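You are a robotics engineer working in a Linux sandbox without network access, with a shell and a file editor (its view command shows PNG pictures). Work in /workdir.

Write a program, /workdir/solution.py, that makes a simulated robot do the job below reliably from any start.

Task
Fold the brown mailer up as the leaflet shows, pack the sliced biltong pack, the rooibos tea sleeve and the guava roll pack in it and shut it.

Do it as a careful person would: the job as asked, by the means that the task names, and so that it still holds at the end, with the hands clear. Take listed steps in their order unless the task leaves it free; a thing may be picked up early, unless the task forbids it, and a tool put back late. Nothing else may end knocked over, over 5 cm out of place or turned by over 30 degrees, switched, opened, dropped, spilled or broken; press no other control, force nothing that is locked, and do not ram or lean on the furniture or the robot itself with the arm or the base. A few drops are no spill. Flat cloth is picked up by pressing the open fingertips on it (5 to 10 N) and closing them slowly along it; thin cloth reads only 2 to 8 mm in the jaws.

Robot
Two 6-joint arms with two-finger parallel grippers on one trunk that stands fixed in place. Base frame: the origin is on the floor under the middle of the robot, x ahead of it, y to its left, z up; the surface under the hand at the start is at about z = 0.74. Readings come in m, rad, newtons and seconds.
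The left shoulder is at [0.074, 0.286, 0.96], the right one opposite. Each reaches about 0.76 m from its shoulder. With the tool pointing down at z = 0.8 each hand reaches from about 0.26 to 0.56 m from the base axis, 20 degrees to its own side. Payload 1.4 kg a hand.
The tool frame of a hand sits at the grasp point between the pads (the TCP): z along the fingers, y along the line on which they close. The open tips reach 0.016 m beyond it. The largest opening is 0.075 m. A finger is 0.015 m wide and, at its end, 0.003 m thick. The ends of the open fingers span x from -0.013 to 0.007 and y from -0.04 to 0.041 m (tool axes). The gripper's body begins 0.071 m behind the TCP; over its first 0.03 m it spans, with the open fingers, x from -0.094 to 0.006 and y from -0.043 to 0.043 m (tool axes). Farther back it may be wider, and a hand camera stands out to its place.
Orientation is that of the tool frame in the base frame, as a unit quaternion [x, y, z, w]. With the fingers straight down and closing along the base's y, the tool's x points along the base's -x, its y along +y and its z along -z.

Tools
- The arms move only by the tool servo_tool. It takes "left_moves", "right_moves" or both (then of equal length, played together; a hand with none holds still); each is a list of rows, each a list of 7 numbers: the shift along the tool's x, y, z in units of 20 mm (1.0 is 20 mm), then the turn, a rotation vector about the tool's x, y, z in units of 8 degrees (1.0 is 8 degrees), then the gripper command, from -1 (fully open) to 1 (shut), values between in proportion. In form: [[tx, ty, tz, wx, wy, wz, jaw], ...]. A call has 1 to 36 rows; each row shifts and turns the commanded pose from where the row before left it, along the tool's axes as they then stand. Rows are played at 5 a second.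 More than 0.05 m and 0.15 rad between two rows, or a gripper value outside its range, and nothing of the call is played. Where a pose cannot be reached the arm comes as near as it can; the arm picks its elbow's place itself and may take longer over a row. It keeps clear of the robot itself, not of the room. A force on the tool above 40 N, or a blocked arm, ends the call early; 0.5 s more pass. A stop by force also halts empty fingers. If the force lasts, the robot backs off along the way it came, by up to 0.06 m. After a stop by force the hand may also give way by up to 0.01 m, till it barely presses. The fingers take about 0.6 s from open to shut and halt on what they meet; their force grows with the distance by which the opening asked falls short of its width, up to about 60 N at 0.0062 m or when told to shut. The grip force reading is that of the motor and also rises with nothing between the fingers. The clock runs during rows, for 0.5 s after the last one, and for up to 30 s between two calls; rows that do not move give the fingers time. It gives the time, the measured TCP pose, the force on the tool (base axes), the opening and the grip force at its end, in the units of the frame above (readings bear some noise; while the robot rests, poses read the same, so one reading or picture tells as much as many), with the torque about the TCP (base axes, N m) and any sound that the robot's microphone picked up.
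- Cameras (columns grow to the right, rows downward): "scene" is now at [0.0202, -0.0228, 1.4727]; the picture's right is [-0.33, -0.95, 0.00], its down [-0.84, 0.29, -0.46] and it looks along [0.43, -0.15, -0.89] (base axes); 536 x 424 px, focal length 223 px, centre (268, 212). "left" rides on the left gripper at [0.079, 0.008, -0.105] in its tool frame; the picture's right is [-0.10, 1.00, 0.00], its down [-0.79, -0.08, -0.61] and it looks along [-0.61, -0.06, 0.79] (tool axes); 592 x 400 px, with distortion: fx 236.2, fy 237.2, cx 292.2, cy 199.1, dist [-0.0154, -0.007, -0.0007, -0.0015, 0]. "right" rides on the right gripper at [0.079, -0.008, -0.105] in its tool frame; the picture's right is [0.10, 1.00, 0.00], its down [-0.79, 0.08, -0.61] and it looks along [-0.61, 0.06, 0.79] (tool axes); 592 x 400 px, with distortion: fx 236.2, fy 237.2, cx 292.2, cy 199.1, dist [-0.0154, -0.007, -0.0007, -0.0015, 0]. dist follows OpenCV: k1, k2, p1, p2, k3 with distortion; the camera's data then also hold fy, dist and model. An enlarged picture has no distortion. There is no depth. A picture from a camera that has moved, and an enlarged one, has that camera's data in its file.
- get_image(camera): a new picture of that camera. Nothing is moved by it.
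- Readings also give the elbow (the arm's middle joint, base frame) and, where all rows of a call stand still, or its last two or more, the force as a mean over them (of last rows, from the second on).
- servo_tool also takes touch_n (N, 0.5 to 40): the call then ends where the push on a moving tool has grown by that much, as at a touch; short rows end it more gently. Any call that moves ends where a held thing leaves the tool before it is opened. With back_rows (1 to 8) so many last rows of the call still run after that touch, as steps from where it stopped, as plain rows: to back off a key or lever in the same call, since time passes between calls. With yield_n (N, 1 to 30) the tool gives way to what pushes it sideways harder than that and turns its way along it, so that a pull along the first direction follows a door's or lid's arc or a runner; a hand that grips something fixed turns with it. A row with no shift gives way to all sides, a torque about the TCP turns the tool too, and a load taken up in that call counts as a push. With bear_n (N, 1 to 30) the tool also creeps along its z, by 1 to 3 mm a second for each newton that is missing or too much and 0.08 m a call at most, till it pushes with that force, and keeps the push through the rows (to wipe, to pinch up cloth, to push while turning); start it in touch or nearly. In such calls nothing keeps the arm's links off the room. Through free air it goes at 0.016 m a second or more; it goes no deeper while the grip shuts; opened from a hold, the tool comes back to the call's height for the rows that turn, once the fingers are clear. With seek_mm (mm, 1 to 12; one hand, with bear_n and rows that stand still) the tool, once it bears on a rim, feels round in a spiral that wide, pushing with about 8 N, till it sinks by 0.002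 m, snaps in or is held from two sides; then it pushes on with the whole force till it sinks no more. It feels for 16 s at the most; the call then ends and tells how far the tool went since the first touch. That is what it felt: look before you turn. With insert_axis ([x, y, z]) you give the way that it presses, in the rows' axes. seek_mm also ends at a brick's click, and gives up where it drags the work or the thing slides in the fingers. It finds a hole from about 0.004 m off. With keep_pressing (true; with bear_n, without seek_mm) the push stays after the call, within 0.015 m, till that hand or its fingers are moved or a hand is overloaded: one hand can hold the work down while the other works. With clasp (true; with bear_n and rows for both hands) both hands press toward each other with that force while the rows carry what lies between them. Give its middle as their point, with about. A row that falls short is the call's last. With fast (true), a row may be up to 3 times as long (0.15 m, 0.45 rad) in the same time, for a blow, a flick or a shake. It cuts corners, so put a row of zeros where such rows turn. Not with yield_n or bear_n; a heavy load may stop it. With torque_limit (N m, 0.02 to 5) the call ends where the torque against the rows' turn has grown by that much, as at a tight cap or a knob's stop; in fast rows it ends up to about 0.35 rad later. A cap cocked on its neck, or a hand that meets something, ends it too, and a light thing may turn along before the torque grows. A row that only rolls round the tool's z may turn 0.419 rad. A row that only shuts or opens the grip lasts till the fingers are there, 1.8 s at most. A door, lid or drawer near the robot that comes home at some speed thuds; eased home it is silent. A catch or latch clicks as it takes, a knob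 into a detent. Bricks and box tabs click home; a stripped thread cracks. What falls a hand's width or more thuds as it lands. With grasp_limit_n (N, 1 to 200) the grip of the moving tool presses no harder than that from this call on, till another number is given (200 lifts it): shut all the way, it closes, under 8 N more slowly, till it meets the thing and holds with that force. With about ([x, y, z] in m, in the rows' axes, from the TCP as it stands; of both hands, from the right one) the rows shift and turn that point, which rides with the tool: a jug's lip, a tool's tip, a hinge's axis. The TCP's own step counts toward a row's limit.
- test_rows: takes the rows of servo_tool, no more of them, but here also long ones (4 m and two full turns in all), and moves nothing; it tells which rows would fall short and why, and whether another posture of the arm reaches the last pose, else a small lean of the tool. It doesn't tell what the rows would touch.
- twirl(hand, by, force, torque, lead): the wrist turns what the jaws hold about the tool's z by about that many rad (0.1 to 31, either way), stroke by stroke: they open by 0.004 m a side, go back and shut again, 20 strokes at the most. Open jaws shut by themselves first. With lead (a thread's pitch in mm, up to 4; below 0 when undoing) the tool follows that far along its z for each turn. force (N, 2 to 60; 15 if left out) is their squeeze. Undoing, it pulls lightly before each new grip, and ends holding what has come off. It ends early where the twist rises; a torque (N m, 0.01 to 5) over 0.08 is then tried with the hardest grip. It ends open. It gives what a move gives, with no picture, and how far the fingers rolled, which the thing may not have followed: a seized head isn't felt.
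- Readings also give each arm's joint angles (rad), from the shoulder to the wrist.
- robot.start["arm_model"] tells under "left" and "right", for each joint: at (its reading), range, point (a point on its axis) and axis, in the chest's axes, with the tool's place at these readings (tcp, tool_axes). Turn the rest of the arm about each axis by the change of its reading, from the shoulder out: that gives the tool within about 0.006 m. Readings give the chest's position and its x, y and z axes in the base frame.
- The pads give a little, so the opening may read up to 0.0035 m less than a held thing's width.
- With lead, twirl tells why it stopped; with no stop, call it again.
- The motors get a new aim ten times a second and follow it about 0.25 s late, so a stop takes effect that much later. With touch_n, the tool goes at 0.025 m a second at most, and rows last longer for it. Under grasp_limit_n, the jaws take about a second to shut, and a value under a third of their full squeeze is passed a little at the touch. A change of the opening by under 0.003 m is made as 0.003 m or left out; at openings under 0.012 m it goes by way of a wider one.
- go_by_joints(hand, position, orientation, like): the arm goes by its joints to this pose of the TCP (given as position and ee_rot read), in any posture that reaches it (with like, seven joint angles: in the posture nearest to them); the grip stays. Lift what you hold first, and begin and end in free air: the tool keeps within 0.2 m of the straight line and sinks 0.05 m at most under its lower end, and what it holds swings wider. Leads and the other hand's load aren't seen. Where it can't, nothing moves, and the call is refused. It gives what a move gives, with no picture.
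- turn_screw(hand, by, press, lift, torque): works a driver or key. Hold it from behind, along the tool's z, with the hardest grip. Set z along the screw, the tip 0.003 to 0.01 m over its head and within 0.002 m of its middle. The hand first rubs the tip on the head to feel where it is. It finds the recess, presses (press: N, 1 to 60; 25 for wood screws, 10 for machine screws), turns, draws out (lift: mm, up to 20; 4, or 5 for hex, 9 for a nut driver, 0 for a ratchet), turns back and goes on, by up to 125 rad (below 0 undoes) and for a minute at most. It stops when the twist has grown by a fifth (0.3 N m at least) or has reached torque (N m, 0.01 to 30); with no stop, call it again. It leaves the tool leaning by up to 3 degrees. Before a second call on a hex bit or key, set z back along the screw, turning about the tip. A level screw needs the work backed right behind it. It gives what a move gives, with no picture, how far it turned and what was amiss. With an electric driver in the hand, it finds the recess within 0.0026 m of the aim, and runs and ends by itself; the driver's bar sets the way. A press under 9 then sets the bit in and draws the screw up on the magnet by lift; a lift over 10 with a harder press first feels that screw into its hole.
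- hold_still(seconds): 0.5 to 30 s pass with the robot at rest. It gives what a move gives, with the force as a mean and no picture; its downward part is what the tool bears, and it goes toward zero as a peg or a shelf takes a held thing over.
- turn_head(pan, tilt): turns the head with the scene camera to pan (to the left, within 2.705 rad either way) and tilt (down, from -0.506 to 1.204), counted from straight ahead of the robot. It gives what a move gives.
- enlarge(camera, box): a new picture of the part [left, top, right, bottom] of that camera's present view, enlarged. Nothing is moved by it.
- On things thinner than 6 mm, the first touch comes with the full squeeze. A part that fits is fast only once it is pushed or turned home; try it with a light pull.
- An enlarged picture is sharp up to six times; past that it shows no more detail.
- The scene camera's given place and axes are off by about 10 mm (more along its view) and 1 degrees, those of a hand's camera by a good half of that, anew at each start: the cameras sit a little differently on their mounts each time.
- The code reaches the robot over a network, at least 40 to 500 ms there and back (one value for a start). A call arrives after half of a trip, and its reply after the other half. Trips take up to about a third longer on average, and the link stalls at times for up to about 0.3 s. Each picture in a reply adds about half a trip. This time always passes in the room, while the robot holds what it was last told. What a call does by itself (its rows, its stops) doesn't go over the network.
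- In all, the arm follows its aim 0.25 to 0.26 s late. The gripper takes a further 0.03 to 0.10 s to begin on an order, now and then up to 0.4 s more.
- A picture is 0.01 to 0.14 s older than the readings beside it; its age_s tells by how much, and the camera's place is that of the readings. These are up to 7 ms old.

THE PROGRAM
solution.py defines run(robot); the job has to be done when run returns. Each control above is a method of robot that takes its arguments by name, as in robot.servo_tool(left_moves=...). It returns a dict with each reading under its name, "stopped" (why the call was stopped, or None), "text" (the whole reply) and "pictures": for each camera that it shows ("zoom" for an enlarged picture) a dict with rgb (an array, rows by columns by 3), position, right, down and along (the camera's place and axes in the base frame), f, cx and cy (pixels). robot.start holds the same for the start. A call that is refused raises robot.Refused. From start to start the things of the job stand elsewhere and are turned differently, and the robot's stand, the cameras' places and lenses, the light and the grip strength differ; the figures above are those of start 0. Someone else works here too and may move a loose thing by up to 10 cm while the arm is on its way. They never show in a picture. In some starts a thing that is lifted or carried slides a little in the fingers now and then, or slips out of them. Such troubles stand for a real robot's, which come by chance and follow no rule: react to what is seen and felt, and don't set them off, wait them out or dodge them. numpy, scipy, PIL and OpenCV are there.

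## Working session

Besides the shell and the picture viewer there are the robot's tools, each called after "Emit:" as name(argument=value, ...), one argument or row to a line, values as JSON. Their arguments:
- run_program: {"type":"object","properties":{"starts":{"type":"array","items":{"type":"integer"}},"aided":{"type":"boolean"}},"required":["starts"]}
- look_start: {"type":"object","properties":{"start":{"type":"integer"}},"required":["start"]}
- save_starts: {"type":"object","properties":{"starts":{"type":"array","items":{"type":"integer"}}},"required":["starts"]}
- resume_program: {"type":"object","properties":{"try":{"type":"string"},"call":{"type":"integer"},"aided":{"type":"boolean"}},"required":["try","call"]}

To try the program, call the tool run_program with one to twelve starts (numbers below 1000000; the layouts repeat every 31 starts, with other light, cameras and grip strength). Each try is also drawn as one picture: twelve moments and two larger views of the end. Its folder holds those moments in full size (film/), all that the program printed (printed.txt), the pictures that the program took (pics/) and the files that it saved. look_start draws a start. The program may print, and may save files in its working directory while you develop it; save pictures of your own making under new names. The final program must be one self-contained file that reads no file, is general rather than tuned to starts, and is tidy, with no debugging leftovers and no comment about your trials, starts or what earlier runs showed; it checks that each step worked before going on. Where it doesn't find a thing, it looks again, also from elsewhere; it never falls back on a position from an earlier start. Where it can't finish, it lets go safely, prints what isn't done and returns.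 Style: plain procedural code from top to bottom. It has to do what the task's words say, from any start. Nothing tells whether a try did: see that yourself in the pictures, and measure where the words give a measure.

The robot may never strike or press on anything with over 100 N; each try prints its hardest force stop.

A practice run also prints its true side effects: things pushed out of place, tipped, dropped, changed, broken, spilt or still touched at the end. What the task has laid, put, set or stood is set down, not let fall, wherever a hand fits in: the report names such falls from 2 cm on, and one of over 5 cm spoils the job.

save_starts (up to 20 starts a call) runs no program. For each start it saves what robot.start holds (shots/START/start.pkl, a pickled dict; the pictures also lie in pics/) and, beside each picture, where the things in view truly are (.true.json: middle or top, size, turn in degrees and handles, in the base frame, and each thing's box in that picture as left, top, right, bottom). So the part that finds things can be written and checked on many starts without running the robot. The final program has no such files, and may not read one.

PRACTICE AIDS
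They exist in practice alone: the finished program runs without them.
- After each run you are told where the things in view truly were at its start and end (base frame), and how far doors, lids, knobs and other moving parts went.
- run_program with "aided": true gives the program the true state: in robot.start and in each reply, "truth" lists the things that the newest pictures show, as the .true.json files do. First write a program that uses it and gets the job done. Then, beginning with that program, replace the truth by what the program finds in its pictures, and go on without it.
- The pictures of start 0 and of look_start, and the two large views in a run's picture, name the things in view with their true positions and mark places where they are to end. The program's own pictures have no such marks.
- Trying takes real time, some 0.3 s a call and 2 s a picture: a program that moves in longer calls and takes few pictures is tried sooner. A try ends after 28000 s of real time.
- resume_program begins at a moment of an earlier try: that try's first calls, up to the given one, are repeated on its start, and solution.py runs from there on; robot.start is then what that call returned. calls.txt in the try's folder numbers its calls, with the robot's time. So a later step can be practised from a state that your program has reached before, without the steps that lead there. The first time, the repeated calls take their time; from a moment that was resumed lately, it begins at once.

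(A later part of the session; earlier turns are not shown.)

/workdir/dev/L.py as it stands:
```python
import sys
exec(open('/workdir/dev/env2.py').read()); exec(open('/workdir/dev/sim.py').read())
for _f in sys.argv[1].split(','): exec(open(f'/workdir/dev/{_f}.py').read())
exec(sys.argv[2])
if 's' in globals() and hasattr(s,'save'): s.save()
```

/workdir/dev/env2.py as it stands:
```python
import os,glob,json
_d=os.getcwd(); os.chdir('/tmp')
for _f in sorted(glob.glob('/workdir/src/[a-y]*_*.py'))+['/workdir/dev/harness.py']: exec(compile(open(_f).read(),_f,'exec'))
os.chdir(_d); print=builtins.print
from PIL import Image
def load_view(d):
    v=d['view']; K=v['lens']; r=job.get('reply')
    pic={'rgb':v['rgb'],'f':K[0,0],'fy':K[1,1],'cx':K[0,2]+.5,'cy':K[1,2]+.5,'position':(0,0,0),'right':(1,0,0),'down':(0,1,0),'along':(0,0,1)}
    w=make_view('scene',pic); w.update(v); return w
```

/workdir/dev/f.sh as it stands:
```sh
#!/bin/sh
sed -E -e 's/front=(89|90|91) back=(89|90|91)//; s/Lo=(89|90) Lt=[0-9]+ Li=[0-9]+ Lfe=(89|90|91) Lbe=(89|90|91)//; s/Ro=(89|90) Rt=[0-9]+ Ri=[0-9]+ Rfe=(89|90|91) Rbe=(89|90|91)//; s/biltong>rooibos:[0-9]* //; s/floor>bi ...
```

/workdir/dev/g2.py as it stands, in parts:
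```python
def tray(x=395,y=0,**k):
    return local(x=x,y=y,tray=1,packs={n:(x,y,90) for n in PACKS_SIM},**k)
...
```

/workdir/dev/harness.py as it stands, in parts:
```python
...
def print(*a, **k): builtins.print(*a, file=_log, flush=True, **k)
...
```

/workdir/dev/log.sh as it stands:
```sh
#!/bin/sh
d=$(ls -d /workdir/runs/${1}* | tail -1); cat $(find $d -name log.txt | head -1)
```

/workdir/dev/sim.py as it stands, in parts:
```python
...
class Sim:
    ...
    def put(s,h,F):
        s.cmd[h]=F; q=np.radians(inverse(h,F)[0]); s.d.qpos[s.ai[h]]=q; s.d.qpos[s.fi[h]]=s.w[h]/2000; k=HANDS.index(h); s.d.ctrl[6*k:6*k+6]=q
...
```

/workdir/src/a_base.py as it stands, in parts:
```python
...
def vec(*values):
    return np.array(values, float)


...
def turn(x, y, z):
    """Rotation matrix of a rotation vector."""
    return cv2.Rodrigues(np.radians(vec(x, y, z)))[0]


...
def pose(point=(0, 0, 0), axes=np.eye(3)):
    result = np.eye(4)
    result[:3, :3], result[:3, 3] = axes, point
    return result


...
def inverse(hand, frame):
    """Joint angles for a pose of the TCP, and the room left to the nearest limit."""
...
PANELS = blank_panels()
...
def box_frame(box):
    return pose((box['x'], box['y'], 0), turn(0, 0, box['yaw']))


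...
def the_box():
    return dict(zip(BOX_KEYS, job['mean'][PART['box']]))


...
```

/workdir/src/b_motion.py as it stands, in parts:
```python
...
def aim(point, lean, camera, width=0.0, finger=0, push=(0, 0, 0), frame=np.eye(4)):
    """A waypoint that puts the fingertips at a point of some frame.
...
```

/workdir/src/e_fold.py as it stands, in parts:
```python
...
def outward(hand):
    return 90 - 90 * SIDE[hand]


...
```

Emit:
resume_program(
  try="056_start29",
  call=120,
  aided=true,
)

```text
start 29: the program ran to its end; ended at 418 s after 55 calls; force stops 0; side effects: none; picture: runs/066_start29/film.png
truly, at the start (base frame, m): brown mailer middle [0.405, -0.014, 0.741], turned -89.0 degrees; sliced biltong pack middle [0.619, 0.365, 0.748], turned -82.0 degrees; brown mailer inside top [0.409, -0.014, 0.743], turned -89.0 degrees; rooibos tea sleeve middle [0.627, -0.298, 0.749], turned 152.0 degrees; guava roll pack middle [0.371, -0.407, 0.748], turned -63.0 degrees; brown mailer left front ear middle [0.306, 0.111, 0.741], turned to -0.0 degrees (shut 90.0, open 0.0); brown mailer left outer wall middle [0.402, 0.126, 0.741], turned to 0.0 degrees (shut 90.0, open 0.0); brown mailer left wall top middle [0.401, 0.165, 0.741], turned to 0.0 degrees (shut 90.0, open 0.0); brown mailer right front ear middle [0.312, -0.144, 0.741], turned to -0.0 degrees (shut 90.0, open 0.0); brown mailer front wall middle [0.308, -0.017, 0.741], turned to 0.0 degrees (shut 90.0, open 0.0); brown mailer left inner wall middle [0.4, 0.205, 0.741], turned to 0.0 degrees (shut 90.0, open 0.0); brown mailer right outer wall middle [0.409, -0.154, 0.741], turned to -0.0 degrees (shut 90.0, open 0.0); brown mailer right wall top middle [0.41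, -0.194, 0.741], turned to 0.0 degrees (shut 90.0, open 0.0); brown mailer left back ear middle [0.499, 0.116, 0.741], turned to 0.0 degrees (shut 90.0, open 0.0); brown mailer right inner wall middle [0.411, -0.233, 0.741], turned to 0.0 degrees (shut 90.0, open 0.0); brown mailer back wall middle [0.504, -0.012, 0.741], turned to -0.0 degrees (shut 90.0, open 0.0)
truly, at the end (base frame, m): brown mailer middle [0.44, 0.007, 0.741], turned -85.0 degrees; sliced biltong pack middle [0.434, 0.008, 0.751], turned -83.0 degrees; brown mailer inside top [0.444, 0.007, 0.743], turned -85.0 degrees; rooibos tea sleeve middle [0.39, -0.005, 0.77], turned -85.0 degrees; guava roll pack middle [0.415, -0.005, 0.784], turned 95.0 degrees; brown mailer left lid wing middle [0.493, 0.131, 0.875], turned to 0.0 degrees (shut 90.0, open 0.0); brown mailer left wall top middle [0.431, 0.107, 0.814], turned to 93.0 degrees (shut 90.0, open 0.0); brown mailer right wall top middle [0.448, -0.093, 0.814], turned to 92.6 degrees (shut 90.0, open 0.0); brown mailer left front ear middle [0.398, 0.104, 0.776], turned to 89.6 degrees (shut 90.0, open 0.0); brown mailer left outer wall middle [0.431, 0.11, 0.778], turned to 89.6 degrees (shut 90.0, open 0.0); brown mailer right front ear middle [0.415, -0.096, 0.776], turned to 89.6 degrees (shut 90.0, open 0.0); brown mailer right lid wing middle [0.513, -0.107, 0.875], turned to -0.6 degrees (shut 90.0, open 0.0); brown mailer left inner wall middle [0.432, 0.103, 0.778], turned to 86.4 degrees (shut 90.0, open 0.0); brown mailer right outer wall middle [0.448, -0.096, 0.778], turned to 89.6 degrees (shut 90.0, open 0.0); brown mailer right inner wall middle [0.448, -0.089, 0.778], turned to 86.9 degrees (shut 90.0, open 0.0); brown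 mailer left back ear middle [0.465, 0.109, 0.777], turned to 89.6 degrees (shut 90.0, open 0.0)
truly, parts that move: brown mailer left front ear turns from 90 (shut) to 0 (open) degrees: -0 at the start, -0 to 89.6 on the way, 89.6 at the end; brown mailer left outer wall turns from 90 (shut) to 0 (open) degrees: 0 at the start, 0 to 89.6 on the way, 89.6 at the end; brown mailer left wall top turns from 90 (shut) to 0 (open) degrees: 0 at the start, 0 to 93.5 on the way, 93 at the end; brown mailer right front ear turns from 90 (shut) to 0 (open) degrees: -0 at the start, -0 to 89.6 on the way, 89.6 at the end; brown mailer front wall turns from 90 (shut) to 0 (open) degrees: 0 at the start, 0 to 91.1 on the way, 90.7 at the end; brown mailer left inner wall turns from 90 (shut) to 0 (open) degrees: 0 at the start, 0 to 86.4 on the way, 86.4 at the end; brown mailer right outer wall turns from 90 (shut) to 0 (open) degrees: -0 at the start, -0 to 89.6 on the way, 89.6 at the end; brown mailer right wall top turns from 90 (shut) to 0 (open) degrees: 0 at the start, 0 to 93.1 on the way, 92.6 at the end
```

```bash
cd /workdir; dev/log.sh 066 | dev/f.sh | cut -c1-200
```

```text
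[120] start (398,-1,-92.0) 
survey {'sliced ': (np.float64(1.0), array([617.9, 363.2, 98.2])), 'rooibos': (np.float64(0.96), array([ 625.1, -296.7, 151.3])), 'guava r': (np.float64(0.9), array([ 374.3, -403.6, 115.8]))}
 look_down sliced 1.0 [620.6 362.5 98.3] [ 2.7 -0.7 0.1]
 slide sliced [620.6 362.5 98.3] [530. 365. 98.3] 180
 look_down sliced 1.0 [536.4 362.8 97.8] [ 6.4 -2.2 -0.5]
 look_down sliced 0.95 [534.4 362.6 98.1] [-1.9 -0.2 0.3]
[135] gripped (398,-1,-92.2) | l tip[-375.7 116. 3.4] e[ 2.7 -4.4 1.3] F[-0.7 -0.9 1.2] w55.9
 sli[-369.9 117.6 9. ] 11/0 roo[287.8 240.4 9. ] 64/0 gua[406.7 -11.1 8. ] 29/0
 ![138] None ['the left forearm leant on something, up to 10 N']
[138] over (402,-5,-93.3) front=90 back=88 lid=-7 | l tip[-7.6 -2.9 15.1] e[ 6. 5.2 -1.7] F[ 0.1 1.2 -0.5] w55.9
 sli[ 1.2 -2.9 18. ] 2/5 roo[279.5 241.5 9. ] 65/0 gua[403.1 -7.7 8. ] 30/0
[139] down (403,-6,-92.8) front=89 back=88 lid=-6 | l tip[-10.7 -7.1 12.2] e[4. 2.1 7.4] F[ 1.9 3.2 -1.4] w55.9
 sli[-1.6 -8.1 15. ] 2/3 roo[280.8 237.9 9. ] 65/0 gua[402.1 -12.5 8. ] 30/0
[140] out (403,-7,-90.1) | l tip[-15.3 -7.4 111.2] e[0.9 1.2 1.2] F[-1.6 -0.3 -1.4] w64.7
 sli[-1. -6. 11.] 2/0 roo[290.5 224.7 9. ] 62/0 gua[400.1 -31.1 8. ] 27/0
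 look_down rooibos 0.77 [ 630.8 -297.2 152.5] [ 5.7 -0.5 1.2]
 slide rooibos [ 630.8 -297.2 152.5] [ 515. -290. 152.5] 120
 look_down rooibos 0.99 [ 527.4 -290.7 151.7] [12.4 -0.7 -0.8]
 look_down rooibos 1.0 [ 524.4 -291.3 151.8] [-3. -0.6 0.1]
[151] gripped (441,7,-84.8) | r tip[302.3 46. 2. ] e[ 3.2 -1.9 0. ] F[-0.3 1.1 1.4] w53.0
 sli[-1.4 -4.9 11. ] 2/0 roo[309.3 55.2 9. ] 57/0 gua[ 406. -107.2 8. ] 22/0
 ![153] stopped in row 1 (right hand): the held thing left the tool; the commanded pose is now the measured one []
 look_down rooibos 1.0 [ 527.1 -294.4 152.4] [ 2.6 -3. 0.7]
[157] gripped (441,7,-84.8) | r tip[302.1 51. 2. ] e[-0.4 1. 0. ] F[-0.5 -3.4 1.4] w53.3
 sli[-1.4 -4.9 11. ] 2/0 roo[305. 52.6 9. ] 57/0 gua[ 406. -107.2 8. ] 22/0
[160] over (441,7,-84.8) | r tip[ 15.5 -46.3 75.1] e[ 2.1 2.1 41.3] F[ 1. -2.2 17.8] w53.6
 sli[-1.5 -4.9 11. ] 2/0 roo[ 6.8 -46.8 83. ] -7/2 gua[ 405.9 -107.4 8. ] 22/0
[161] down (441,7,-84.8) | r tip[ 14.5 -45.4 71.6] e[ 1.1 2.8 49.8] F[ 1.6 -2.2 16.3] w54.3
 sli[-1.5 -4.9 11. ] 2/0 roo[ 6.9 -45.8 82. ] -7/6 gua[ 405.9 -107.4 8. ] 22/0
[162] out (441,7,-84.8) | r tip[ 16.3 -49.5 105.5] e[ 2.5 -0.7 -4.4] F[-0.2 0.9 -2.2] w63.4
 sli[-1.5 -4.9 11. ] 2/0 roo[ 6.6 -48.8 30. ] -1/90 gua[ 405.9 -107.6 8. ] 22/0
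 look_down guava r 1.0 [ 375.9 -408.9 117.1] [ 1.6 -5.2 1.2]
[168] gripped (441,7,-84.7) | r tip[ 397.7 -106.7 1.9] e[-1. 0.2 -0.1] F[-0.6 0.3 2.6] w43.7
 sli[-1.5 -4.9 11. ] 2/0 roo[ 6.5 -48.8 30. ] -1/90 gua[ 404.1 -103.8 8. ] 22/0
[171] over (442,7,-84.8) | r tip[ 15.1 -51.2 73.4] e[ 1.8 -1.5 21.6] F[ 2.3 -1.1 10.8] w43.7
 sli[-1.5 -5.9 11. ] 2/0 roo[ 7.5 -49.9 30. ] -1/90 gua[ 7.3 -51.9 83. ] -7/0
[172] down (442,7,-84.8) | r tip[ 14.7 -50.8 73.2] e[ 1.5 -1.2 33.4] F[-0.6 1.8 11.7] w43.7
 sli[-1.5 -5.9 11. ] 2/0 roo[ 7.5 -49.9 30. ] -1/90 gua[ 7.3 -51.9 83. ] -7/0
[173] out (440,7,-85.4) | r tip[ 17.3 -48.3 106.8] e[ 3.1 -0.6 -3.2] F[-0.8 0.2 -0.8] w52.8
 sli[-1.5 -5.9 11. ] 2/0 roo[ 7.9 -50.8 30. ] 0/90 gua[ 9.9 -25.9 44. ] 0/66
== checkpoint 175 t=418
```

View /workdir/runs/066_start29/film.png

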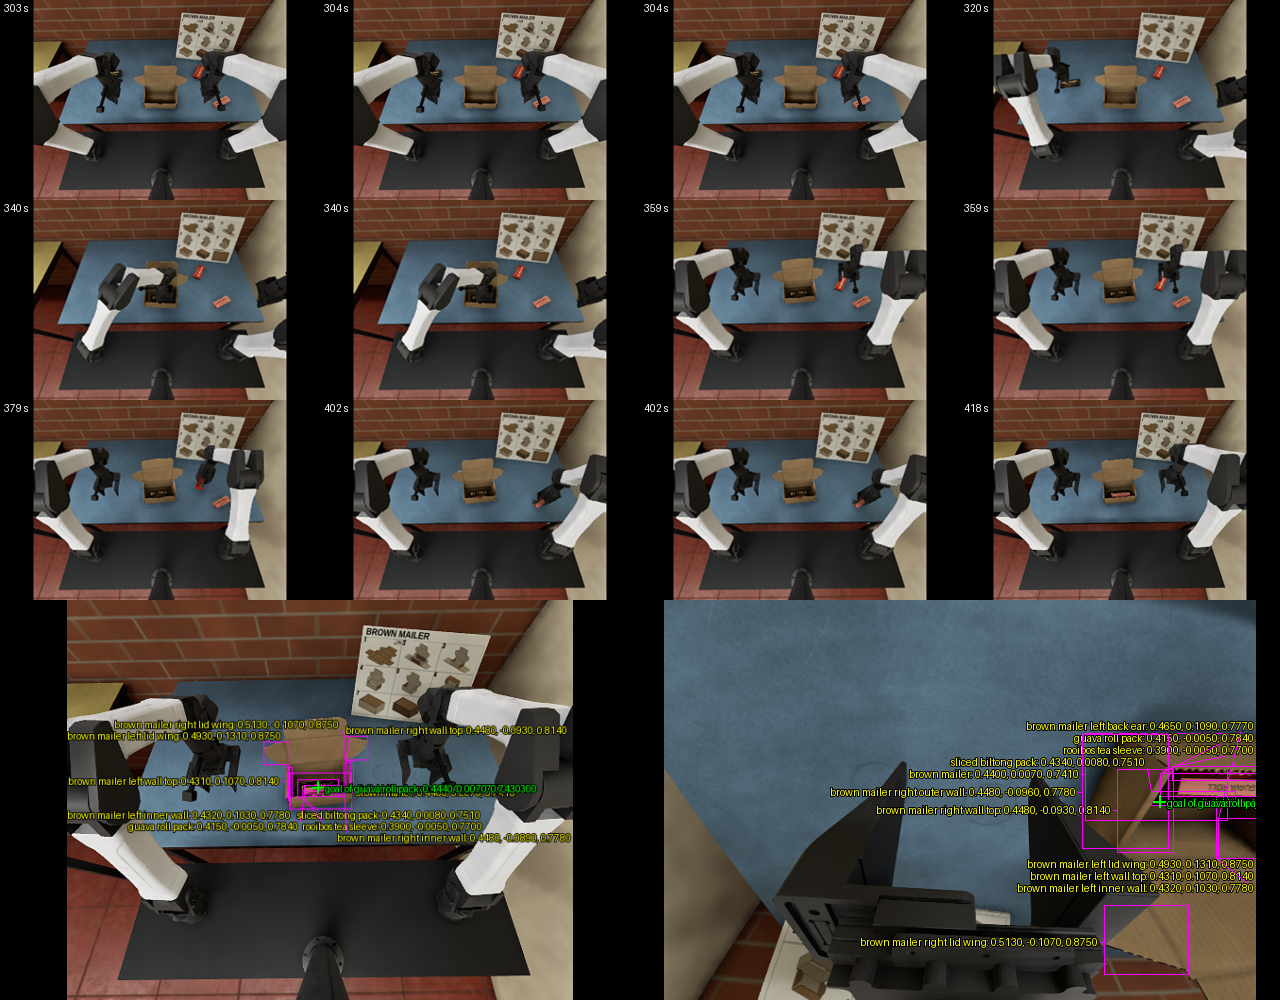

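```bash
cd /workdir; sed -n 70,183p dev/sim.py | cut -c1-240; cat dev/coll.py | cut -c1-250
```

```text
                if n.endswith('upper'): m.geom_contype[i]=m.geom_conaffinity[i]=0
        m.body_contype[:]=7; m.body_conaffinity[:]=7
        s.ci=np.array([m.joint(n).qposadr[0] for n in CREASES]); s.top=np.full(16,0.1); s.st=np.zeros(16); s.ji=[m.joint(n).id for n in CREASES]; s.Mp=m.jnt_stiffness[s.ji].copy(); s.ai={h:np.array([m.joint(f'{h}{i}').qposadr[0] for i in ra
        s.fi={h:np.array([m.joint(f'{h}_f{k}').qposadr[0] for k in (-1,1)]) for h in HANDS}; s.cmd={}; s.w={h:75. for h in HANDS}; s.wn=dict(s.w); s.names=[m.geom(i).name for i in range(m.ngeom)]
        for n,a in sets.items():
            now,st=a if isinstance(a,tuple) else (a,a); i=CREASES.index(n); d.qpos[s.ci[i]]=np.radians(now); s.top[i]=st/s.P['keep']+s.P['yld']; s.st[i]=st
        if s.P.get('tray'):
            for n in CREASES:
                if n not in ('lid','flap') and 'wing' not in n:
                    i=CREASES.index(n); d.qpos[s.ci[i]]=np.pi/2; s.top[i]=175; s.st[i]=90; m.jnt_range[s.ji[i]]=np.radians((89.7,90.3)); m.jnt_solref[s.ji[i]]=(0.004,1); m.jnt_solimp[s.ji[i],:2]=0.999
            for (n,p),z in zip(packs.items(),(11.4,29,46.6)):
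                if abs(p[0]-x)<30 and abs(p[1]-y)<30: d.qpos[m.jnt_qposadr[m.body(n).jntadr[0]]+2]=z/1000
        for h in HANDS: s.put(h,own_side(h,330,330,190)[0])
        s.touch={}; s.shots=[]; s.film=None; s.play(None,0.3); s.start=s.rep()
    def put(s,h,F):
        s.cmd[h]=F; q=np.radians(inverse(h,F)[0]); s.d.qpos[s.ai[h]]=q; s.d.qpos[s.fi[h]]=s.w[h]/2000; k=HANDS.index(h); s.d.ctrl[6*k:6*k+6]=q
    def tcp(s,h): b=s.d.body(h+'_tcp'); return pose(b.xpos*1000,b.xmat.reshape(3,3))
    def play(s,goal,T):
        m,d=s.m,s.d; c0=d.ctrl[:12].copy(); c1=c0 if goal is None else goal; n=int(round(T/0.02)); f=np.zeros(6)
        for i in range(n):
            for k,h in enumerate(HANDS): s.wn[h]+=np.clip(s.w[h]-s.wn[h],-2.5,2.5); d.ctrl[12+2*k:14+2*k]=s.wn[h]/2000
            s.top=np.maximum(s.top,abs(np.degrees(d.qpos[s.ci]))); el=(s.top-s.P['keep']*np.maximum(s.top-s.P['yld'],0)); a=np.degrees(d.qpos[s.ci]); s.st=np.clip(s.st,a-np.maximum(el,8),a+np.maximum(el,8)); m.qpos_spring[s.ci]=np.radians(s
            for j in range(2): d.ctrl[:12]=c0+(c1-c0)*(i+(j+1)/2)/n; mujoco.mj_step(m,d,5)
            if i%2==0 and d.ncon:
                acc=collections.defaultdict(float)
                for j,(a,b) in enumerate(d.contact.geom):
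                    a,b=sorted((s.names[a],s.names[b]),key=lambda n:':' not in n)
                    if ':' in a or not ('table' in (a,b)): mujoco.mj_contactForce(m,d,j,f); acc[a.split('#')[0].rstrip('-1')+'>'+b.split('#')[0].rstrip('-1')]+=f[0]
                for k,v in acc.items():
                    if v>0.15: s.touch[k]=max(s.touch.get(k,0),v)
            if s.film and abs(d.time/s.film[0]-round(d.time/s.film[0]))*s.film[0]<0.01: s.shot(*s.film[1:])
    def box(s):
        b=s.d.body('floor'); R=b.xmat.reshape(3,3)
        return dict(x=b.xpos[0]*1000,y=b.xpos[1]*1000,yaw=np.degrees(np.arctan2(R[1,0],R[0,0])),**dict(zip(CREASES,np.degrees(s.d.qpos[s.ci])))),(round(np.degrees(np.arccos(min(1,R[2,2])))),round(b.xpos[2]*1000-1.4))
    def rep(s):
        r={'stopped':None,'text':'','clock':s.d.time,'pictures':{'zoom':None}}
        for k,h in enumerate(HANDS):
            q=np.degrees(s.d.qpos[s.ai[h]]); F=forward(h,q); r[h+'_position']=((F[:3,3]+(0,0,740))/1000).tolist(); r[h+'_ee_rot']=Rotation.from_matrix(F[:3,:3]).as_quat().tolist()
            r[h+'_width']=s.d.qpos[s.fi[h]].sum(); J=jacobian(h,q); J=np.r_[np.degrees(J[:3])/1000,J[3:]]; W=-np.linalg.lstsq(J.T,s.d.actuator_force[6*k:6*k+6],rcond=1e-3)[0]
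            r[h+'_contact_force']=W[:3].tolist(); r[h+'_moment']=W[3:].tolist(); r[h+'_joint angles']=[0]*7; r[h+'_gripper_force']=abs(s.d.actuator_force[12+2*k])
        b,t=s.box(); job['tbox']=b; job['ttilt']=t
        return r
    def servo_tool(s,left_moves=None,right_moves=None,fast=False,grasp_limit_n=None,**k):
        mv={'left':left_moves,'right':right_moves}; low={}
        for i in range(len(left_moves or right_moves)):
            goal=s.d.ctrl[:12].copy()
            for k,h in enumerate(HANDS):
                if not mv[h]: continue
                if grasp_limit_n: s.m.actuator_forcerange[12+2*k:14+2*k]=vec(-1,1)*min(60,grasp_limit_n)
                r=vec(*mv[h][i]); assert np.linalg.norm(r[:3])*20<=(150 if fast else 50) and np.linalg.norm(r[3:6])*8<=8.59*(3 if fast else 1)
                s.cmd[h]=s.cmd[h]@pose(r[:3]*20,turn(*r[3:6]*8)); q,room=inverse(h,s.cmd[h]); goal[6*k:6*k+6]=np.radians(q); s.w[h]=(1-r[6])*37.5
                room=min(room,q[2]-36)
                if room<low.get(h,(4,))[0]: low[h]=(round(room,1),q)
            s.play(goal,0.2)
        if low: print('  LIMIT',job.get('n',0)+1,low)
        s.play(None,0.5); return s.rep()
    def hold_still(s,seconds): s.play(None,seconds); return s.rep()
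    def go_by_joints(s,hand,position,orientation,like=None): s.put(hand,pose(room_point(position),Rotation.from_quat(orientation).as_matrix())); s.play(None,0.2); return s.rep()
    def __getattr__(s,n):
        if n in ('turn_head','get_image','enlarge'): return lambda **k:s.rep()
        raise AttributeError(n)
    def touched(s):
        o=' '.join(f'{k.replace("left","L").replace("right","R").replace(" ","")}:{v:.0f}' for k,v in sorted(s.touch.items())); s.touch={}; return o
    def shot(s,az=-60,el=25,at=(0,0,40),width=420,tag='',size=(330,260)):
        B=box_frame(s.box()[0]); c=apply(B,at)/1000; dirv=B[:3,:3]@vec(cos(az)*cos(el),sin(az)*cos(el),sin(el)); R=unit(np.cross((0,0,1),dirv)); U=np.cross(dirv,R); W,H=size; k=W/width*1000
        zb=np.full((H,W),-9.,np.float32); im=np.full((H,W,3),(150,175,205),np.uint8); m,d=s.m,s.d
        if not hasattr(Sim,'hull'): Sim.hull={}
            n=s.names[g]; t=m.geom_type[g]; sz=m.geom_size[g]
            if not n or n in ('table','plate') or n.endswith('upper') or ('pad' in n and '#' in n): continue
            if n not in Sim.hull:
                if t==7: i=m.geom_dataid[g]; v=m.mesh_vert[m.mesh_vertadr[i]:][:m.mesh_vertnum[i]].astype(float)
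                elif t==6: v=np.array([(a,b,e) for a in (-1,1) for b in (-1,1) for e in (-1,1)])*sz
                else:
                    v=np.array([(sz[0]*cos(a),sz[0]*sin(a),z*(sz[1] if t!=2 else sz[0]*.4)) for a in range(0,360,45) for z in (-1,1)])
                    if t!=5: v=np.r_[v,[(0,0,z*(sz[0]+(sz[1] if t==3 else 0))) for z in (-1,1)]]
                hl=ConvexHull(v); Sim.hull[n]=(v,hl.simplices,hl.equations[:,:3])
            v,F,N=Sim.hull[n]; M=d.geom_xmat[g].reshape(3,3); v=v@M.T+d.geom_xpos[g]-c; N=N@M.T; P=np.c_[W/2+k*v@R,H/2-k*v@U,v@dirv]
            col=vec(120,200,120) if n.startswith('left:') else vec(220,110,110) if n.startswith('right:') else vec(90,90,90) if n in PACKS_SIM else vec(240,215,120) if 'ear' in n or 'wing' in n else vec(215,175,130) if 'inner' not in n and 
            for f,nn in zip(F,N):
                if nn@dirv<0.02: continue
                p=P[f]; lo=np.maximum(np.floor(p[:,:2].min(0)).astype(int),0); hi=np.minimum(np.ceil(p[:,:2].max(0)).astype(int)+1,(W,H))
                if (hi<=lo).any(): continue
                mk=np.zeros((hi[1]-lo[1],hi[0]-lo[0]),np.uint8); cv2.fillConvexPoly(mk,np.round((p[:,:2]-lo)*16).astype(np.int32),1,shift=4)
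                yy,xx=np.mgrid[lo[1]:hi[1],lo[0]:hi[0]]; z=np.clip(p[0,2]-((xx-p[0,0])*(nn@R)-(yy-p[0,1])*(nn@U))/k/(nn@dirv),p[:,2].min(),p[:,2].max()); sl=np.s_[lo[1]:hi[1],lo[0]:hi[0]]; ok=(mk>0)&(z>zb[sl])
                zb[sl][ok]=z[ok]; im[sl][ok]=col*(0.62+0.38*nn@unit(dirv+0.7*U+0.5*R))
        im[(abs(cv2.Laplacian(np.maximum(zb,-0.5),cv2.CV_32F))>0.006)]//=2
        cv2.putText(im,f'{job.get("n","")} {tag} {d.time:.1f}',(3,12),0,0.4,(0,0,0)); s.shots.append(im)
    def save(s,cols=4):
        if not s.shots: return
        S=s.shots+[s.shots[0]*0]*(-len(s.shots)%cols); Image.fromarray(np.vstack([np.hstack(S[i:i+cols]) for i in range(0,len(S),cols)])).save('/workdir/pics/m.png')
_T=T
def T(tag='',hands=()):
    b=_T(tag,hands); o=job['robot'].touched()
    if o and not job.get('quiet'): print('        ',o)
    return b
def true_box(things=None): return dict(job['tbox'])
def SH(*a,**k): job['robot'].shot(*a,**k)
def zoom(*a,**k): pass
def checkpoint(tag=''): pass
def local(**k):
    s=Sim(**k); begin(s); job['mean'][[15,31]]=0; s.rep()
    for h in HANDS: take_over(h); q=inverse(h,s.cmd[h])[0]; job[h].update(sent=s.cmd[h].copy(),q=q,aim=q)
    use_truth(); return s
def clear(W,card=False):
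    """static check of a pair of waypoints: arm to arm, arm to plate/table, joint room"""
    s=job['robot']; m,d=s.m,s.d; keep=(d.qpos.copy(),d.ctrl.copy(),dict(s.cmd),dict(s.w)); out={}
    for h,(F,w,_) in W.items(): s.w[h]=w; s.put(h,F); q,r=inverse(h,F); out[h[0]]=round(min(r,q[2]-36))
    mujoco.mj_kinematics(m,d); G={h:[i for i,n in enumerate(s.names) if n.startswith(h+':') and 'pad' not in n and 'upper' not in n] for h in HANDS}
    def md(A,B): r=min((1000*mujoco.mj_geomDistance(m,d,a,b,0.1,None),s.names[a].split(':')[-1],s.names[b].split(':')[-1]) for a in A for b in B); return (round(r[0]),r[1][:4],r[2][:7])
    if len(W)>1: out['arms']=md(G['left'],G['right'])
    A=[g for h in W for g in G[h] if 'tip' not in s.names[g]]; out['plate']=md(A,[m.geom('plate').id]); out['table']=md(A,[m.geom('table').id])[:2]
    if card: out['card']=md(A,[i for i,n in enumerate(s.names) if n.split('#')[0] in PANELS])
    d.qpos[:],d.ctrl[:],s.cmd,s.w=keep; mujoco.mj_forward(m,d); return out
exec(open('/workdir/dev/env2.py').read()); exec(open('/workdir/dev/sim.py').read())
o=pickle.load(open('/workdir/runs/029_start29/coll.pkl','rb')); s=local(x=900); m,d=s.m,s.d
G={h:[i for i,n in enumerate(s.names) if n.startswith(h+':') and 'pad' not in n] for h in HANDS}
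R=collections.defaultdict(list)
for F,w,st,meet,g in o:
    for h in HANDS: s.w[h]=w[h]; s.put(h,F[h])
    D=min((1000*mujoco.mj_geomDistance(m,d,a,b,0.2,None),s.names[a][5:].rstrip('-1'),s.names[b][6:].rstrip('-1')) for a in G['left'] for b in G['right'])
    R[tuple(sorted(D[1:]))].append(str(round(D[0]))+('' if meet else '?')+('s' if st else ''))
for k,v in sorted(R.items(),key=lambda t:-len(t[1])): print(k,*v)
```

```bash
cd /workdir; cat > /tmp/t.py <<'EOF'
s=tray(x=395)
h='left'
for x in (395,):
  for pitch in (10,18,25,32):
    for side in (0,6,12):
        o=f'x{x} pitch{pitch} side{side}'
        Y=-4+side
        for z in (5,40,98):
            F=box_frame(the_box())@pose((0,Y,0),turn(side,0,0))
            tw=vec(-1,0,0)
            w=aim(10*tw+vec(0,0,z),-pitch*tw,outward(h),64,frame=F)
            s.w[h]=64; s.put(h,w[0]); m,d=s.m,s.d; mujoco.mj_kinematics(m,d)
            def md(A,B):
                A=[i for i,n in enumerate(s.names) if n.startswith('left:') and any(a in n for a in A)]; B=[i for i,n in enumerate(s.names) if n.split('#')[0] in B]
                r=min((1000*mujoco.mj_geomDistance(m,d,a,b,0.1,None),s.names[a][5:9],s.names[b][:10]) for a in A for b in B); return f'{r[0]:.0f} {r[1]}>{r[2]}'
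            o+=f' | z{z} r{inverse(h,w[0])[1]:.0f} '+md(['wrist','knuckle','motor','forearm'],PANELS)+', '+md(['finger','body','camera','stalk'],PANELS)
        print(o)
EOF
python dev/L.py g2 "exec(open('/tmp/t.py').read())"
```

```text
x395 pitch10 side0 | z5 r45 -30 wris>flap, 0 fing>floor#o1 | z40 r43 -30 wris>flap, 0 fing>right inne | z98 r32 -10 wris>flap, 7 fing>flap
x395 pitch10 side6 | z5 r53 -14 wris>flap, -3 fing>front | z40 r51 -10 wris>flap, 0 body>lid | z98 r41 10 wris>flap, 19 fing>lid
x395 pitch10 side12 | z5 r61 2 wris>flap, -6 fing>front | z40 r58 9 wris>flap, 0 fing>back | z98 r49 31 wris>flap, 31 fing>lid
x395 pitch18 side0 | z5 r57 -31 wris>flap, -1 fing>front | z40 r52 -31 wris>flap, 0 fing>front | z98 r41 -5 wris>flap, 7 fing>flap
x395 pitch18 side6 | z5 r65 -15 wris>flap, -3 fing>front | z40 r60 -11 wris>flap, 0 fing>left outer | z98 r49 13 wris>flap, 19 fing>lid
x395 pitch18 side12 | z5 r69 1 wris>flap, -6 fing>front | z40 r68 9 wris>flap, 0 body>lid | z98 r58 34 wris>flap, 31 fing>lid
x395 pitch25 side0 | z5 r65 -32 wris>flap, -1 fing>front | z40 r59 -32 wris>flap, 0 fing>left outer | z98 r48 -4 wris>flap, 7 fing>flap
x395 pitch25 side6 | z5 r68 -16 wris>flap, -3 fing>front | z40 r67 -12 wris>flap, 8 fing>front | z98 r57 13 wris>flap, 18 fing>lid
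x395 pitch25 side12 | z5 r65 0 wris>flap, -6 fing>front | z40 r65 8 wris>flap, 0 fing>left back  | z98 r65 33 wris>flap, 30 fing>lid
x395 pitch32 side0 | z5 r62 -32 wris>flap, -1 fing>front | z40 r62 -32 wris>flap, 0 came>left top | z98 r56 -6 wris>flap, 7 fing>flap
x395 pitch32 side6 | z5 r65 -17 wris>flap, -3 fing>front | z40 r65 -13 wris>flap, 0 fing>back | z98 r64 11 wris>flap, 18 fing>lid
x395 pitch32 side12 | z5 r60 -1 wris>flap, -6 fing>front | z40 r59 6 wris>flap, 0 came>left inner | z98 r61 31 wris>flap, 29 fing>lid
```

```bash
cd /workdir; for r in 032 035 039 054 056; do echo "== $r"; dev/log.sh $r | grep -v felt | cut -d'|' -f1 | cut -c1-150 | grep -v '^ *$' | head -60; done
```

```text
== 032
[28] lifted (406,-14,-88.6) Lbe=46 
[29] let go (406,-14,-88.6) Lbe=19
[31] swept (406,-14,-88.6) Lbe=172 
[32] left back ear (406,-14,-88.7) Lbe=90
[35] lifted (406,-13,-88.6) Lbe=90 Rbe=41 
[36] let go (406,-13,-88.6) Lbe=90 Rbe=15
[38] swept (406,-13,-88.6) Lbe=90 Rbe=172 
[39] right back ear (406,-13,-88.6) Lbe=90 Rbe=90
[40] ears (406,-13,-88.3) Lbe=90 Rbe=90
== checkpoint 40  t=61
[43] pinched (405,-17,-88.0) Lbe=90 Rbe=90 
[45] turned (406,-17,-88.7) back=45 Lbe=90 Rbe=90 
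  IK [47] left -6.1 [-25.4  68.   26.3  90.1   0.5  27.8]
  IK [48] left -3.9 [-25.4  69.8  26.3  88.2   0.5  27.8]
[49] pinched (407,-17,-88.3) back=45 lid=-2 Lbe=90 Rbe=91 
[50] handed (407,-17,-88.3) back=45 lid=-2 Lbe=90 Rbe=90
[51] turned (407,-17,-88.3) tilt(1, 1) back=92 lid=-2 Lbe=90 Rbe=90 
[54] held (407,-17,-88.1) tilt(1, 1) back=92 lid=-2 Lbe=90 Rbe=90 
[55] back (406,-20,-88.3) back=50 Lbe=90 Rbe=90 
[56] free (406,-20,-88.3) back=46 Lbe=90 Rbe=90
== checkpoint 56  t=105
== 035
[42] down (406,-13,-88.6) Lbe=90 Rbe=90 
[43] pressed (406,-13,-88.3) Lbe=90 Rbe=90 
[44] lifted (406,-13,-88.3) Lbe=90 Rt=34 Ri=18 Rbe=90 
[45] side (406,-13,-88.3) Lbe=90 Rt=11 Ri=3 Rbe=90
[47] down (406,-13,-88.3) Lbe=90 Rt=11 Ri=3 Rbe=90 
[48] pressed (406,-13,-88.3) Lbe=90 Rt=11 Ri=3 Rbe=90 
[49] lifted (406,-13,-88.3) Lt=39 Li=17 Lbe=90 Rt=11 Ri=3 Rbe=90 
[50] side (406,-13,-88.3) Lt=14 Li=2 Lbe=90 Rt=11 Ri=3 Rbe=90
== checkpoint 50 sides t=81
[54] pinched (406,-13,-88.3) Lt=14 Li=2 Lbe=91 Rt=11 Ri=3 Rbe=90 
[55] turned (406,-13,-88.3) back=42 Lt=14 Li=2 Lbe=91 Rt=11 Ri=3 Rbe=90 
[56] back (405,-14,-88.6) back=18 Lt=14 Li=2 Lbe=91 Rt=11 Ri=3 Rbe=90 
[57] carried (453,26,-90.0) back=17 Lt=14 Li=2 Lbe=90 Rt=11 Ri=3 Rbe=90 
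[58] rest (455,27,-90.0) tilt(14, 15) back=14 Lt=14 Li=2 Lbe=90 Rt=11 Ri=3 Rbe=90
[60] under (460,27,-89.8) tilt(14, 15) back=14 Lt=14 Li=2 Lbe=90 Rt=11 Ri=3 Rbe=90 
[61] held (465,27,-88.3) front=22 back=13 Lt=14 Li=2 Lbe=90 Rt=11 Ri=3 Rbe=90 
[62] stage 1 (465,27,-88.3) front=34 back=13 Lt=14 Li=2 Lbe=90 Rt=11 Ri=3 Rbe=90 
[64] stage 2 (464,28,-88.3) front=149 back=13 Lt=14 Li=2 Lfe=-30 Lbe=90 Rt=11 Ri=3 Rfe=-30 Rbe=90 
[65] hold (465,28,-88.2) front=161 back=13 Lt=14 Li=2 Lfe=-78 Lbe=90 Rt=11 Ri=3 Rfe=-78 Rbe=90
[66] hold (465,28,-88.4) front=161 back=13 Lt=14 Li=2 Lfe=-78 Lbe=90 Rt=11 Ri=3 Rfe=-78 Rbe=90
[67] front (465,28,-88.4) front=97 back=13 Lt=14 Li=2 Lfe=-45 Lbe=90 Rt=11 Ri=3 Rfe=-45 Rbe=90
== checkpoint 67 front t=182
[70] pinched (465,28,-88.4) front=96 back=13 Lt=14 Li=2 Lfe=-45 Lbe=90 Rt=11 Ri=3 Rfe=-45 Rbe=90 
[75] pinch (480,25,-89.5) front=86 back=12 Lt=14 Li=2 Lfe=155 Lbe=90 Rt=11 Ri=4 Rfe=-45 Rbe=90 
[76] left front ear (480,25,-89.1) front=86 back=12 Lt=14 Li=2 Lfe=92 Lbe=90 Rt=11 Ri=4 Rfe=-45 Rbe=90
[78] pinched (481,25,-89.3) front=86 back=12 Lt=14 Li=2 Lfe=92 Lbe=90 Rt=11 Ri=4 Rfe=-45 Rbe=90 
[83] pinch (488,31,-88.6) front=87 back=12 Lt=14 Li=2 Lfe=92 Lbe=90 Rt=11 Ri=4 Rfe=149 Rbe=90 
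[84] right front ear (487,30,-88.6) front=87 back=12 Lt=14 Li=2 Lfe=92 Lbe=90 Rt=11 Ri=4 Rfe=88 Rbe=90
[86] carried (366,8,-89.3) front=87 back=12 Lt=14 Li=2 Lfe=92 Lbe=90 Rt=11 Ri=4 Rfe=88 Rbe=90
== checkpoint 86 ears t=230
[93] pinched (365,12,-86.7) front=79 back=11 Lt=14 Li=2 Lfe=92 Lbe=90 Rt=11 Ri=4 Rfe=88 Rbe=90 
[94] turned (362,14,-85.0) front=79 back=54 Lt=14 Li=2 Lfe=92 Lbe=91 Rt=11 Ri=4 Rfe=88 Rbe=90 
[95] hold (362,14,-85.0) front=79 back=54 Lt=14 Li=2 Lfe=92 Lbe=91 Rt=11 Ri=4 Rfe=88 Rbe=90 
[96] alone (362,14,-84.9) front=79 back=55 Lt=14 Li=2 Lfe=92 Lbe=91 Rt=11 Ri=4 Rfe=88 Rbe=90 
== checkpoint 96 back t=252
== 039
[69] pinched (465,28,-88.4) front=95 back=13 Lt=14 Li=2 Lfe=-45 Lbe=90 Rt=11 Ri=4 Rfe=-45 Rbe=90 
[74] swept (469,26,-88.6) front=89 back=12 Lt=14 Li=2 Lfe=172 Lbe=90 Rt=11 Ri=4 Rfe=-45 Rbe=90 
[75] left front ear (469,26,-88.6) front=89 back=12 Lt=14 Li=2 Lfe=88 Lbe=90 Rt=11 Ri=4 Rfe=-45 Rbe=90
[77] pinched (470,26,-88.6) front=89 back=12 Lt=14 Li=2 Lfe=88 Lbe=90 Rt=11 Ri=4 Rfe=-45 Rbe=90 
[82] swept (470,26,-88.6) front=90 back=12 Lt=14 Li=2 Lfe=88 Lbe=90 Rt=11 Ri=4 Rfe=170 Rbe=90 
[83] right front ear (470,26,-88.6) front=90 back=12 Lt=14 Li=2 Lfe=88 Lbe=90 Rt=11 Ri=4 Rfe=87 Rbe=90
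[85] carried (349,-5,-90.1) front=88 back=12 Lt=14 Li=2 Lfe=88 Lbe=90 Rt=11 Ri=4 Rfe=87 Rbe=90
== checkpoint 85 ears t=225
[87] pinched (349,-5,-90.1) front=89 back=12 Lt=14 Li=2 Lfe=88 Lbe=90 Rt=11 Ri=4 Rfe=87 Rbe=89 
[88] turned (349,-5,-90.1) front=88 back=48 Lt=14 Li=2 Lfe=88 Lbe=90 Rt=11 Ri=4 Rfe=87 Rbe=90 
[89] left off (349,-5,-90.1) front=88 back=48 Lt=14 Li=2 Lfe=88 Lbe=90 Rt=11 Ri=4 Rfe=87 Rbe=90
[91] pinched (349,-5,-90.1) front=88 back=48 Lt=14 Li=2 Lfe=88 Lbe=90 Rt=11 Ri=4 Rfe=87 Rbe=90 
[93] turned (350,-6,-89.8) front=88 back=89 lid=-6 Lt=14 Li=2 Lfe=88 Lbe=90 Rt=11 Ri=4 Rfe=87 Rbe=90 
== checkpoint 93 back t=243
[96] 60 (350,-6,-89.8) front=88 back=89 lid=-6 Lt=14 Li=2 Lfe=88 Lbe=90 Ro=51 Rt=27 Ri=13 Rfe=87 Rbe=90 
[97] 90 (350,-6,-89.8) front=88 back=89 lid=-6 Lt=14 Li=2 Lfe=88 Lbe=90 Ro=84 Rt=24 Ri=11 Rfe=89 Rbe=90 
[98] bend (350,-6,-89.8) front=88 back=89 lid=-6 Lt=14 Li=2 Lfe=88 Lbe=90 Ro=90 Rt=33 Ri=16 Rfe=90 Rbe=90 
[99] bend (350,-6,-89.8) front=88 back=89 lid=-6 Lt=14 Li=2 Lfe=88 Lbe=90 Ro=88 Rt=71 Ri=17 Rfe=89 Rbe=90 
[100] bend (350,-6,-89.8) front=88 back=89 lid=-6 Lt=14 Li=2 Lfe=88 Lbe=90 Ro=87 Rt=82 Ri=51 Rfe=89 Rbe=89 
[101] bend (350,-7,-89.5) front=88 back=90 lid=-6 Lt=14 Li=2 Lfe=88 Lbe=90 Ro=89 Rt=98 Ri=62 Rfe=90 Rbe=90 
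[102] squeezed (351,-7,-89.1) front=88 back=90 lid=-6 Lt=14 Li=2 Lfe=88 Lbe=90 Ro=89 Rt=93 Ri=71 Rfe=90 Rbe=90 
[103] pulled (351,-7,-89.1) front=88 back=90 lid=-6 Lt=14 Li=2 Lfe=88 Lbe=90 Ro=89 Rt=91 Ri=74 Rfe=90 Rbe=90 
[104] free (350,-8,-90.0) front=88 back=90 lid=-6 Lt=14 Li=2 Lfe=88 Lbe=90 Ro=68 Rt=58 Ri=41 Rfe=88 Rbe=89 
== checkpoint 104 roll t=263
== 054
[86] carried (359,-4,-89.9) tilt(1, 2) front=92 back=12 Lt=14 Li=2 Lfe=88 Lbe=90 Rt=11 Ri=4 Rfe=87 Rbe=90
  IK [87] right -1.9 [ 22.7  65.   34.   89.8   0.8 -22.3]
[88] pinched (359,-5,-90.0) front=92 back=12 Lt=14 Li=2 Lfe=88 Lbe=90 Rt=11 Ri=4 Rfe=87 Rbe=89 
[89] turned (359,-5,-90.2) front=92 back=48 Lt=14 Li=2 Lfe=88 Lbe=90 Rt=11 Ri=4 Rfe=87 Rbe=89 
[90] left off (359,-5,-90.3) front=92 back=48 Lt=14 Li=2 Lfe=88 Lbe=90 Rt=11 Ri=4 Rfe=87 Rbe=89
[92] pinched (359,-5,-90.3) front=92 back=48 Lt=14 Li=2 Lfe=88 Lbe=91 Rt=11 Ri=4 Rfe=87 Rbe=89 
[94] turned (359,-5,-90.3) front=92 back=89 lid=-5 Lt=14 Li=2 Lfe=88 Lbe=91 Rt=11 Ri=4 Rfe=87 Rbe=89 
[94] back up (359,-5,-90.3) front=92 back=89 lid=-5 Lt=14 Li=2 Lfe=88 Lbe=91 Rt=11 Ri=4 Rfe=87 Rbe=89 
== checkpoint 94  t=244
[97] rolled (359,-5,-90.3) front=91 back=89 lid=-5 Lt=14 Li=2 Lfe=88 Lbe=91 Ro=89 Rt=98 Ri=56 Rfe=90 Rbe=90 
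[98] squeezed (360,-4,-90.7) front=91 back=90 lid=-5 Lt=14 Li=2 Lfe=88 Lbe=91 Ro=90 Rt=69 Ri=111 Rfe=90 Rbe=90 
[100] light (360,-4,-90.5) front=91 back=90 lid=-5 Lt=14 Li=2 Lfe=88 Lbe=91 Ro=90 Rt=70 Ri=110 Rfe=90 Rbe=90 
[101] slid (360,-4,-90.5) front=91 back=90 lid=-5 Lt=14 Li=2 Lfe=88 Lbe=91 Ro=90 Rt=71 Ri=109 Rfe=90 Rbe=90 
[103] left off (360,-4,-90.5) front=91 back=83 lid=-5 Lt=14 Li=2 Lfe=88 Lbe=90 Ro=90 Rt=72 Ri=108 Rfe=90 Rbe=90 
== checkpoint 103  t=268
[107] rolled (360,-4,-90.5) front=91 back=83 Lo=10 Lt=98 Li=10 Lfe=109 Lbe=90 Ro=90 Rt=73 Ri=108 Rfe=90 Rbe=90 
[108] squeezed (361,-13,-89.5) front=91 back=83 Lt=103 Lfe=88 Lbe=90 Ro=90 Rt=73 Ri=107 Rfe=90 Rbe=90 
[110] light (361,-15,-89.5) front=91 back=83 Lt=103 Lfe=88 Lbe=90 Ro=90 Rt=74 Ri=106 Rfe=90 Rbe=90 
[111] slid (361,-15,-89.5) front=91 back=83 Lt=105 Lfe=88 Lbe=90 Ro=90 Rt=74 Ri=106 Rfe=90 Rbe=90 
== checkpoint 112  t=291
[114] tops (317,-33,-89.5) tilt(19, 24) front=91 back=83 Lo=10 Lt=93 Li=2 Lfe=88 Lbe=89 Ro=90 Rt=79 Ri=102 Rfe=90 Rbe=90 
[115] free (333,-42,-89.4) tilt(17, 68) front=91 back=83 Lo=48 Lt=58 Lfe=88 Lbe=89 Ro=90 Rt=76 Ri=104 Rfe=90 Rbe=90 
[116] away (327,-55,-94.8) tilt(29, 167) front=91 back=83 Lo=-18 Lt=47 Li=26 Lfe=88 Lbe=89 Ro=90 Rt=74 Ri=106 Rfe=90 Rbe=90
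== checkpoint 117  t=299
== 056
[96] carried (399,-1,-91.3) front=92 back=90 lid=-5 Lt=14 Li=2 Lfe=88 Lbe=91 Rt=11 Ri=4 Rfe=87 Rbe=89 
[99] raised (396,0,-93.0) front=92 back=90 lid=-5 Lt=14 Li=2 Lfe=88 Lbe=93 Ro=69 Rt=39 Ri=16 Rfe=89 Rbe=89 
[100] rolled (397,0,-92.8) front=92 back=90 lid=-5 Lt=14 Li=2 Lfe=88 Lbe=93 Ro=89 Rt=98 Ri=56 Rfe=90 Rbe=90 
[101] squeezed (397,1,-92.8) front=92 back=90 lid=-5 Lt=14 Li=2 Lfe=88 Lbe=93 Ro=90 Rt=69 Ri=111 Rfe=90 Rbe=90 
[102] eased (397,1,-92.8) front=92 back=90 lid=-5 Lt=14 Li=2 Lfe=88 Lbe=93 Ro=90 Rt=69 Ri=110 Rfe=90 Rbe=90 
[103] light (397,1,-92.8) front=92 back=90 lid=-5 Lt=14 Li=2 Lfe=88 Lbe=93 Ro=90 Rt=70 Ri=110 Rfe=90 Rbe=90 
21.0
  ![104] None ['heard: click, click']
[104] slid (397,1,-92.5) front=92 back=91 lid=-5 Lt=14 Li=2 Lfe=88 Lbe=93 Ro=90 Rt=80 Ri=100 Rfe=90 Rbe=90 
[106] left off (398,1,-92.6) front=91 back=89 lid=-5 Lt=14 Li=2 Lfe=84 Lbe=86 Ro=90 Rt=80 Ri=100 Rfe=90 Rbe=90 
== checkpoint 106  t=272
[109] raised (397,1,-92.0) front=91 back=89 Lo=69 Lt=42 Li=13 Lfe=88 Lbe=88 Ro=90 Rt=81 Ri=100 Rfe=90 Rbe=90 
[110] rolled (397,1,-92.1) front=90 back=89 Lo=89 Lt=98 Li=57 Lfe=90 Lbe=90 Ro=90 Rt=81 Ri=100 Rfe=90 Rbe=90 
[111] squeezed (398,0,-91.9) front=90 back=89 Lo=90 Lt=74 Li=106 Lfe=90 Lbe=90 Ro=90 Rt=81 Ri=100 Rfe=90 Rbe=90 
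[112] eased (398,0,-91.9) front=90 back=89 Lo=90 Lt=77 Li=102 Lfe=90 Lbe=90 Ro=90 Rt=81 Ri=100 Rfe=90 Rbe=90 
[113] light (398,0,-91.9) front=90 back=89 Lo=90 Lt=78 Li=102 Lfe=90 Lbe=90 Ro=90 Rt=81 Ri=100 Rfe=90 Rbe=90 
20.9
  ![114] None ['heard: click, click']
[114] slid (398,0,-91.9) front=90 back=89 Lo=90 Lt=81 Li=100 Lfe=90 Lbe=90 Ro=90 Rt=81 Ri=100 Rfe=90 Rbe=90 
== checkpoint 115  t=295
[117] tops (398,0,-92.0) front=90 back=89 Lo=90 Lt=94 Li=86 Lfe=90 Lbe=90 Ro=90 Rt=94 Ri=86 Rfe=90 Rbe=90 
[118] free (398,-1,-92.0) front=90 back=89 Lo=90 Lt=94 Li=86 Lfe=90 Lbe=90 Ro=90 Rt=93 Ri=86 Rfe=90 Rbe=90 
[119] away (398,-1,-92.0) front=90 back=89 Lo=90 Lt=94 Li=86 Lfe=90 Lbe=90 Ro=90 Rt=93 Ri=86 Rfe=90 Rbe=90
== checkpoint 120  t=304
[299.8 257.  119.4]
  ![122] None ["left hand out of reach, approached as far as the arm can: row 5 (row 5: the arm would meet the robot's body; short by 0.019 m and 0.0 
[220.1 257.4 115.6] 306.5
[234.3 256.6 115.7] 307.4
[393.9 259.9 120.6] 309.8
```

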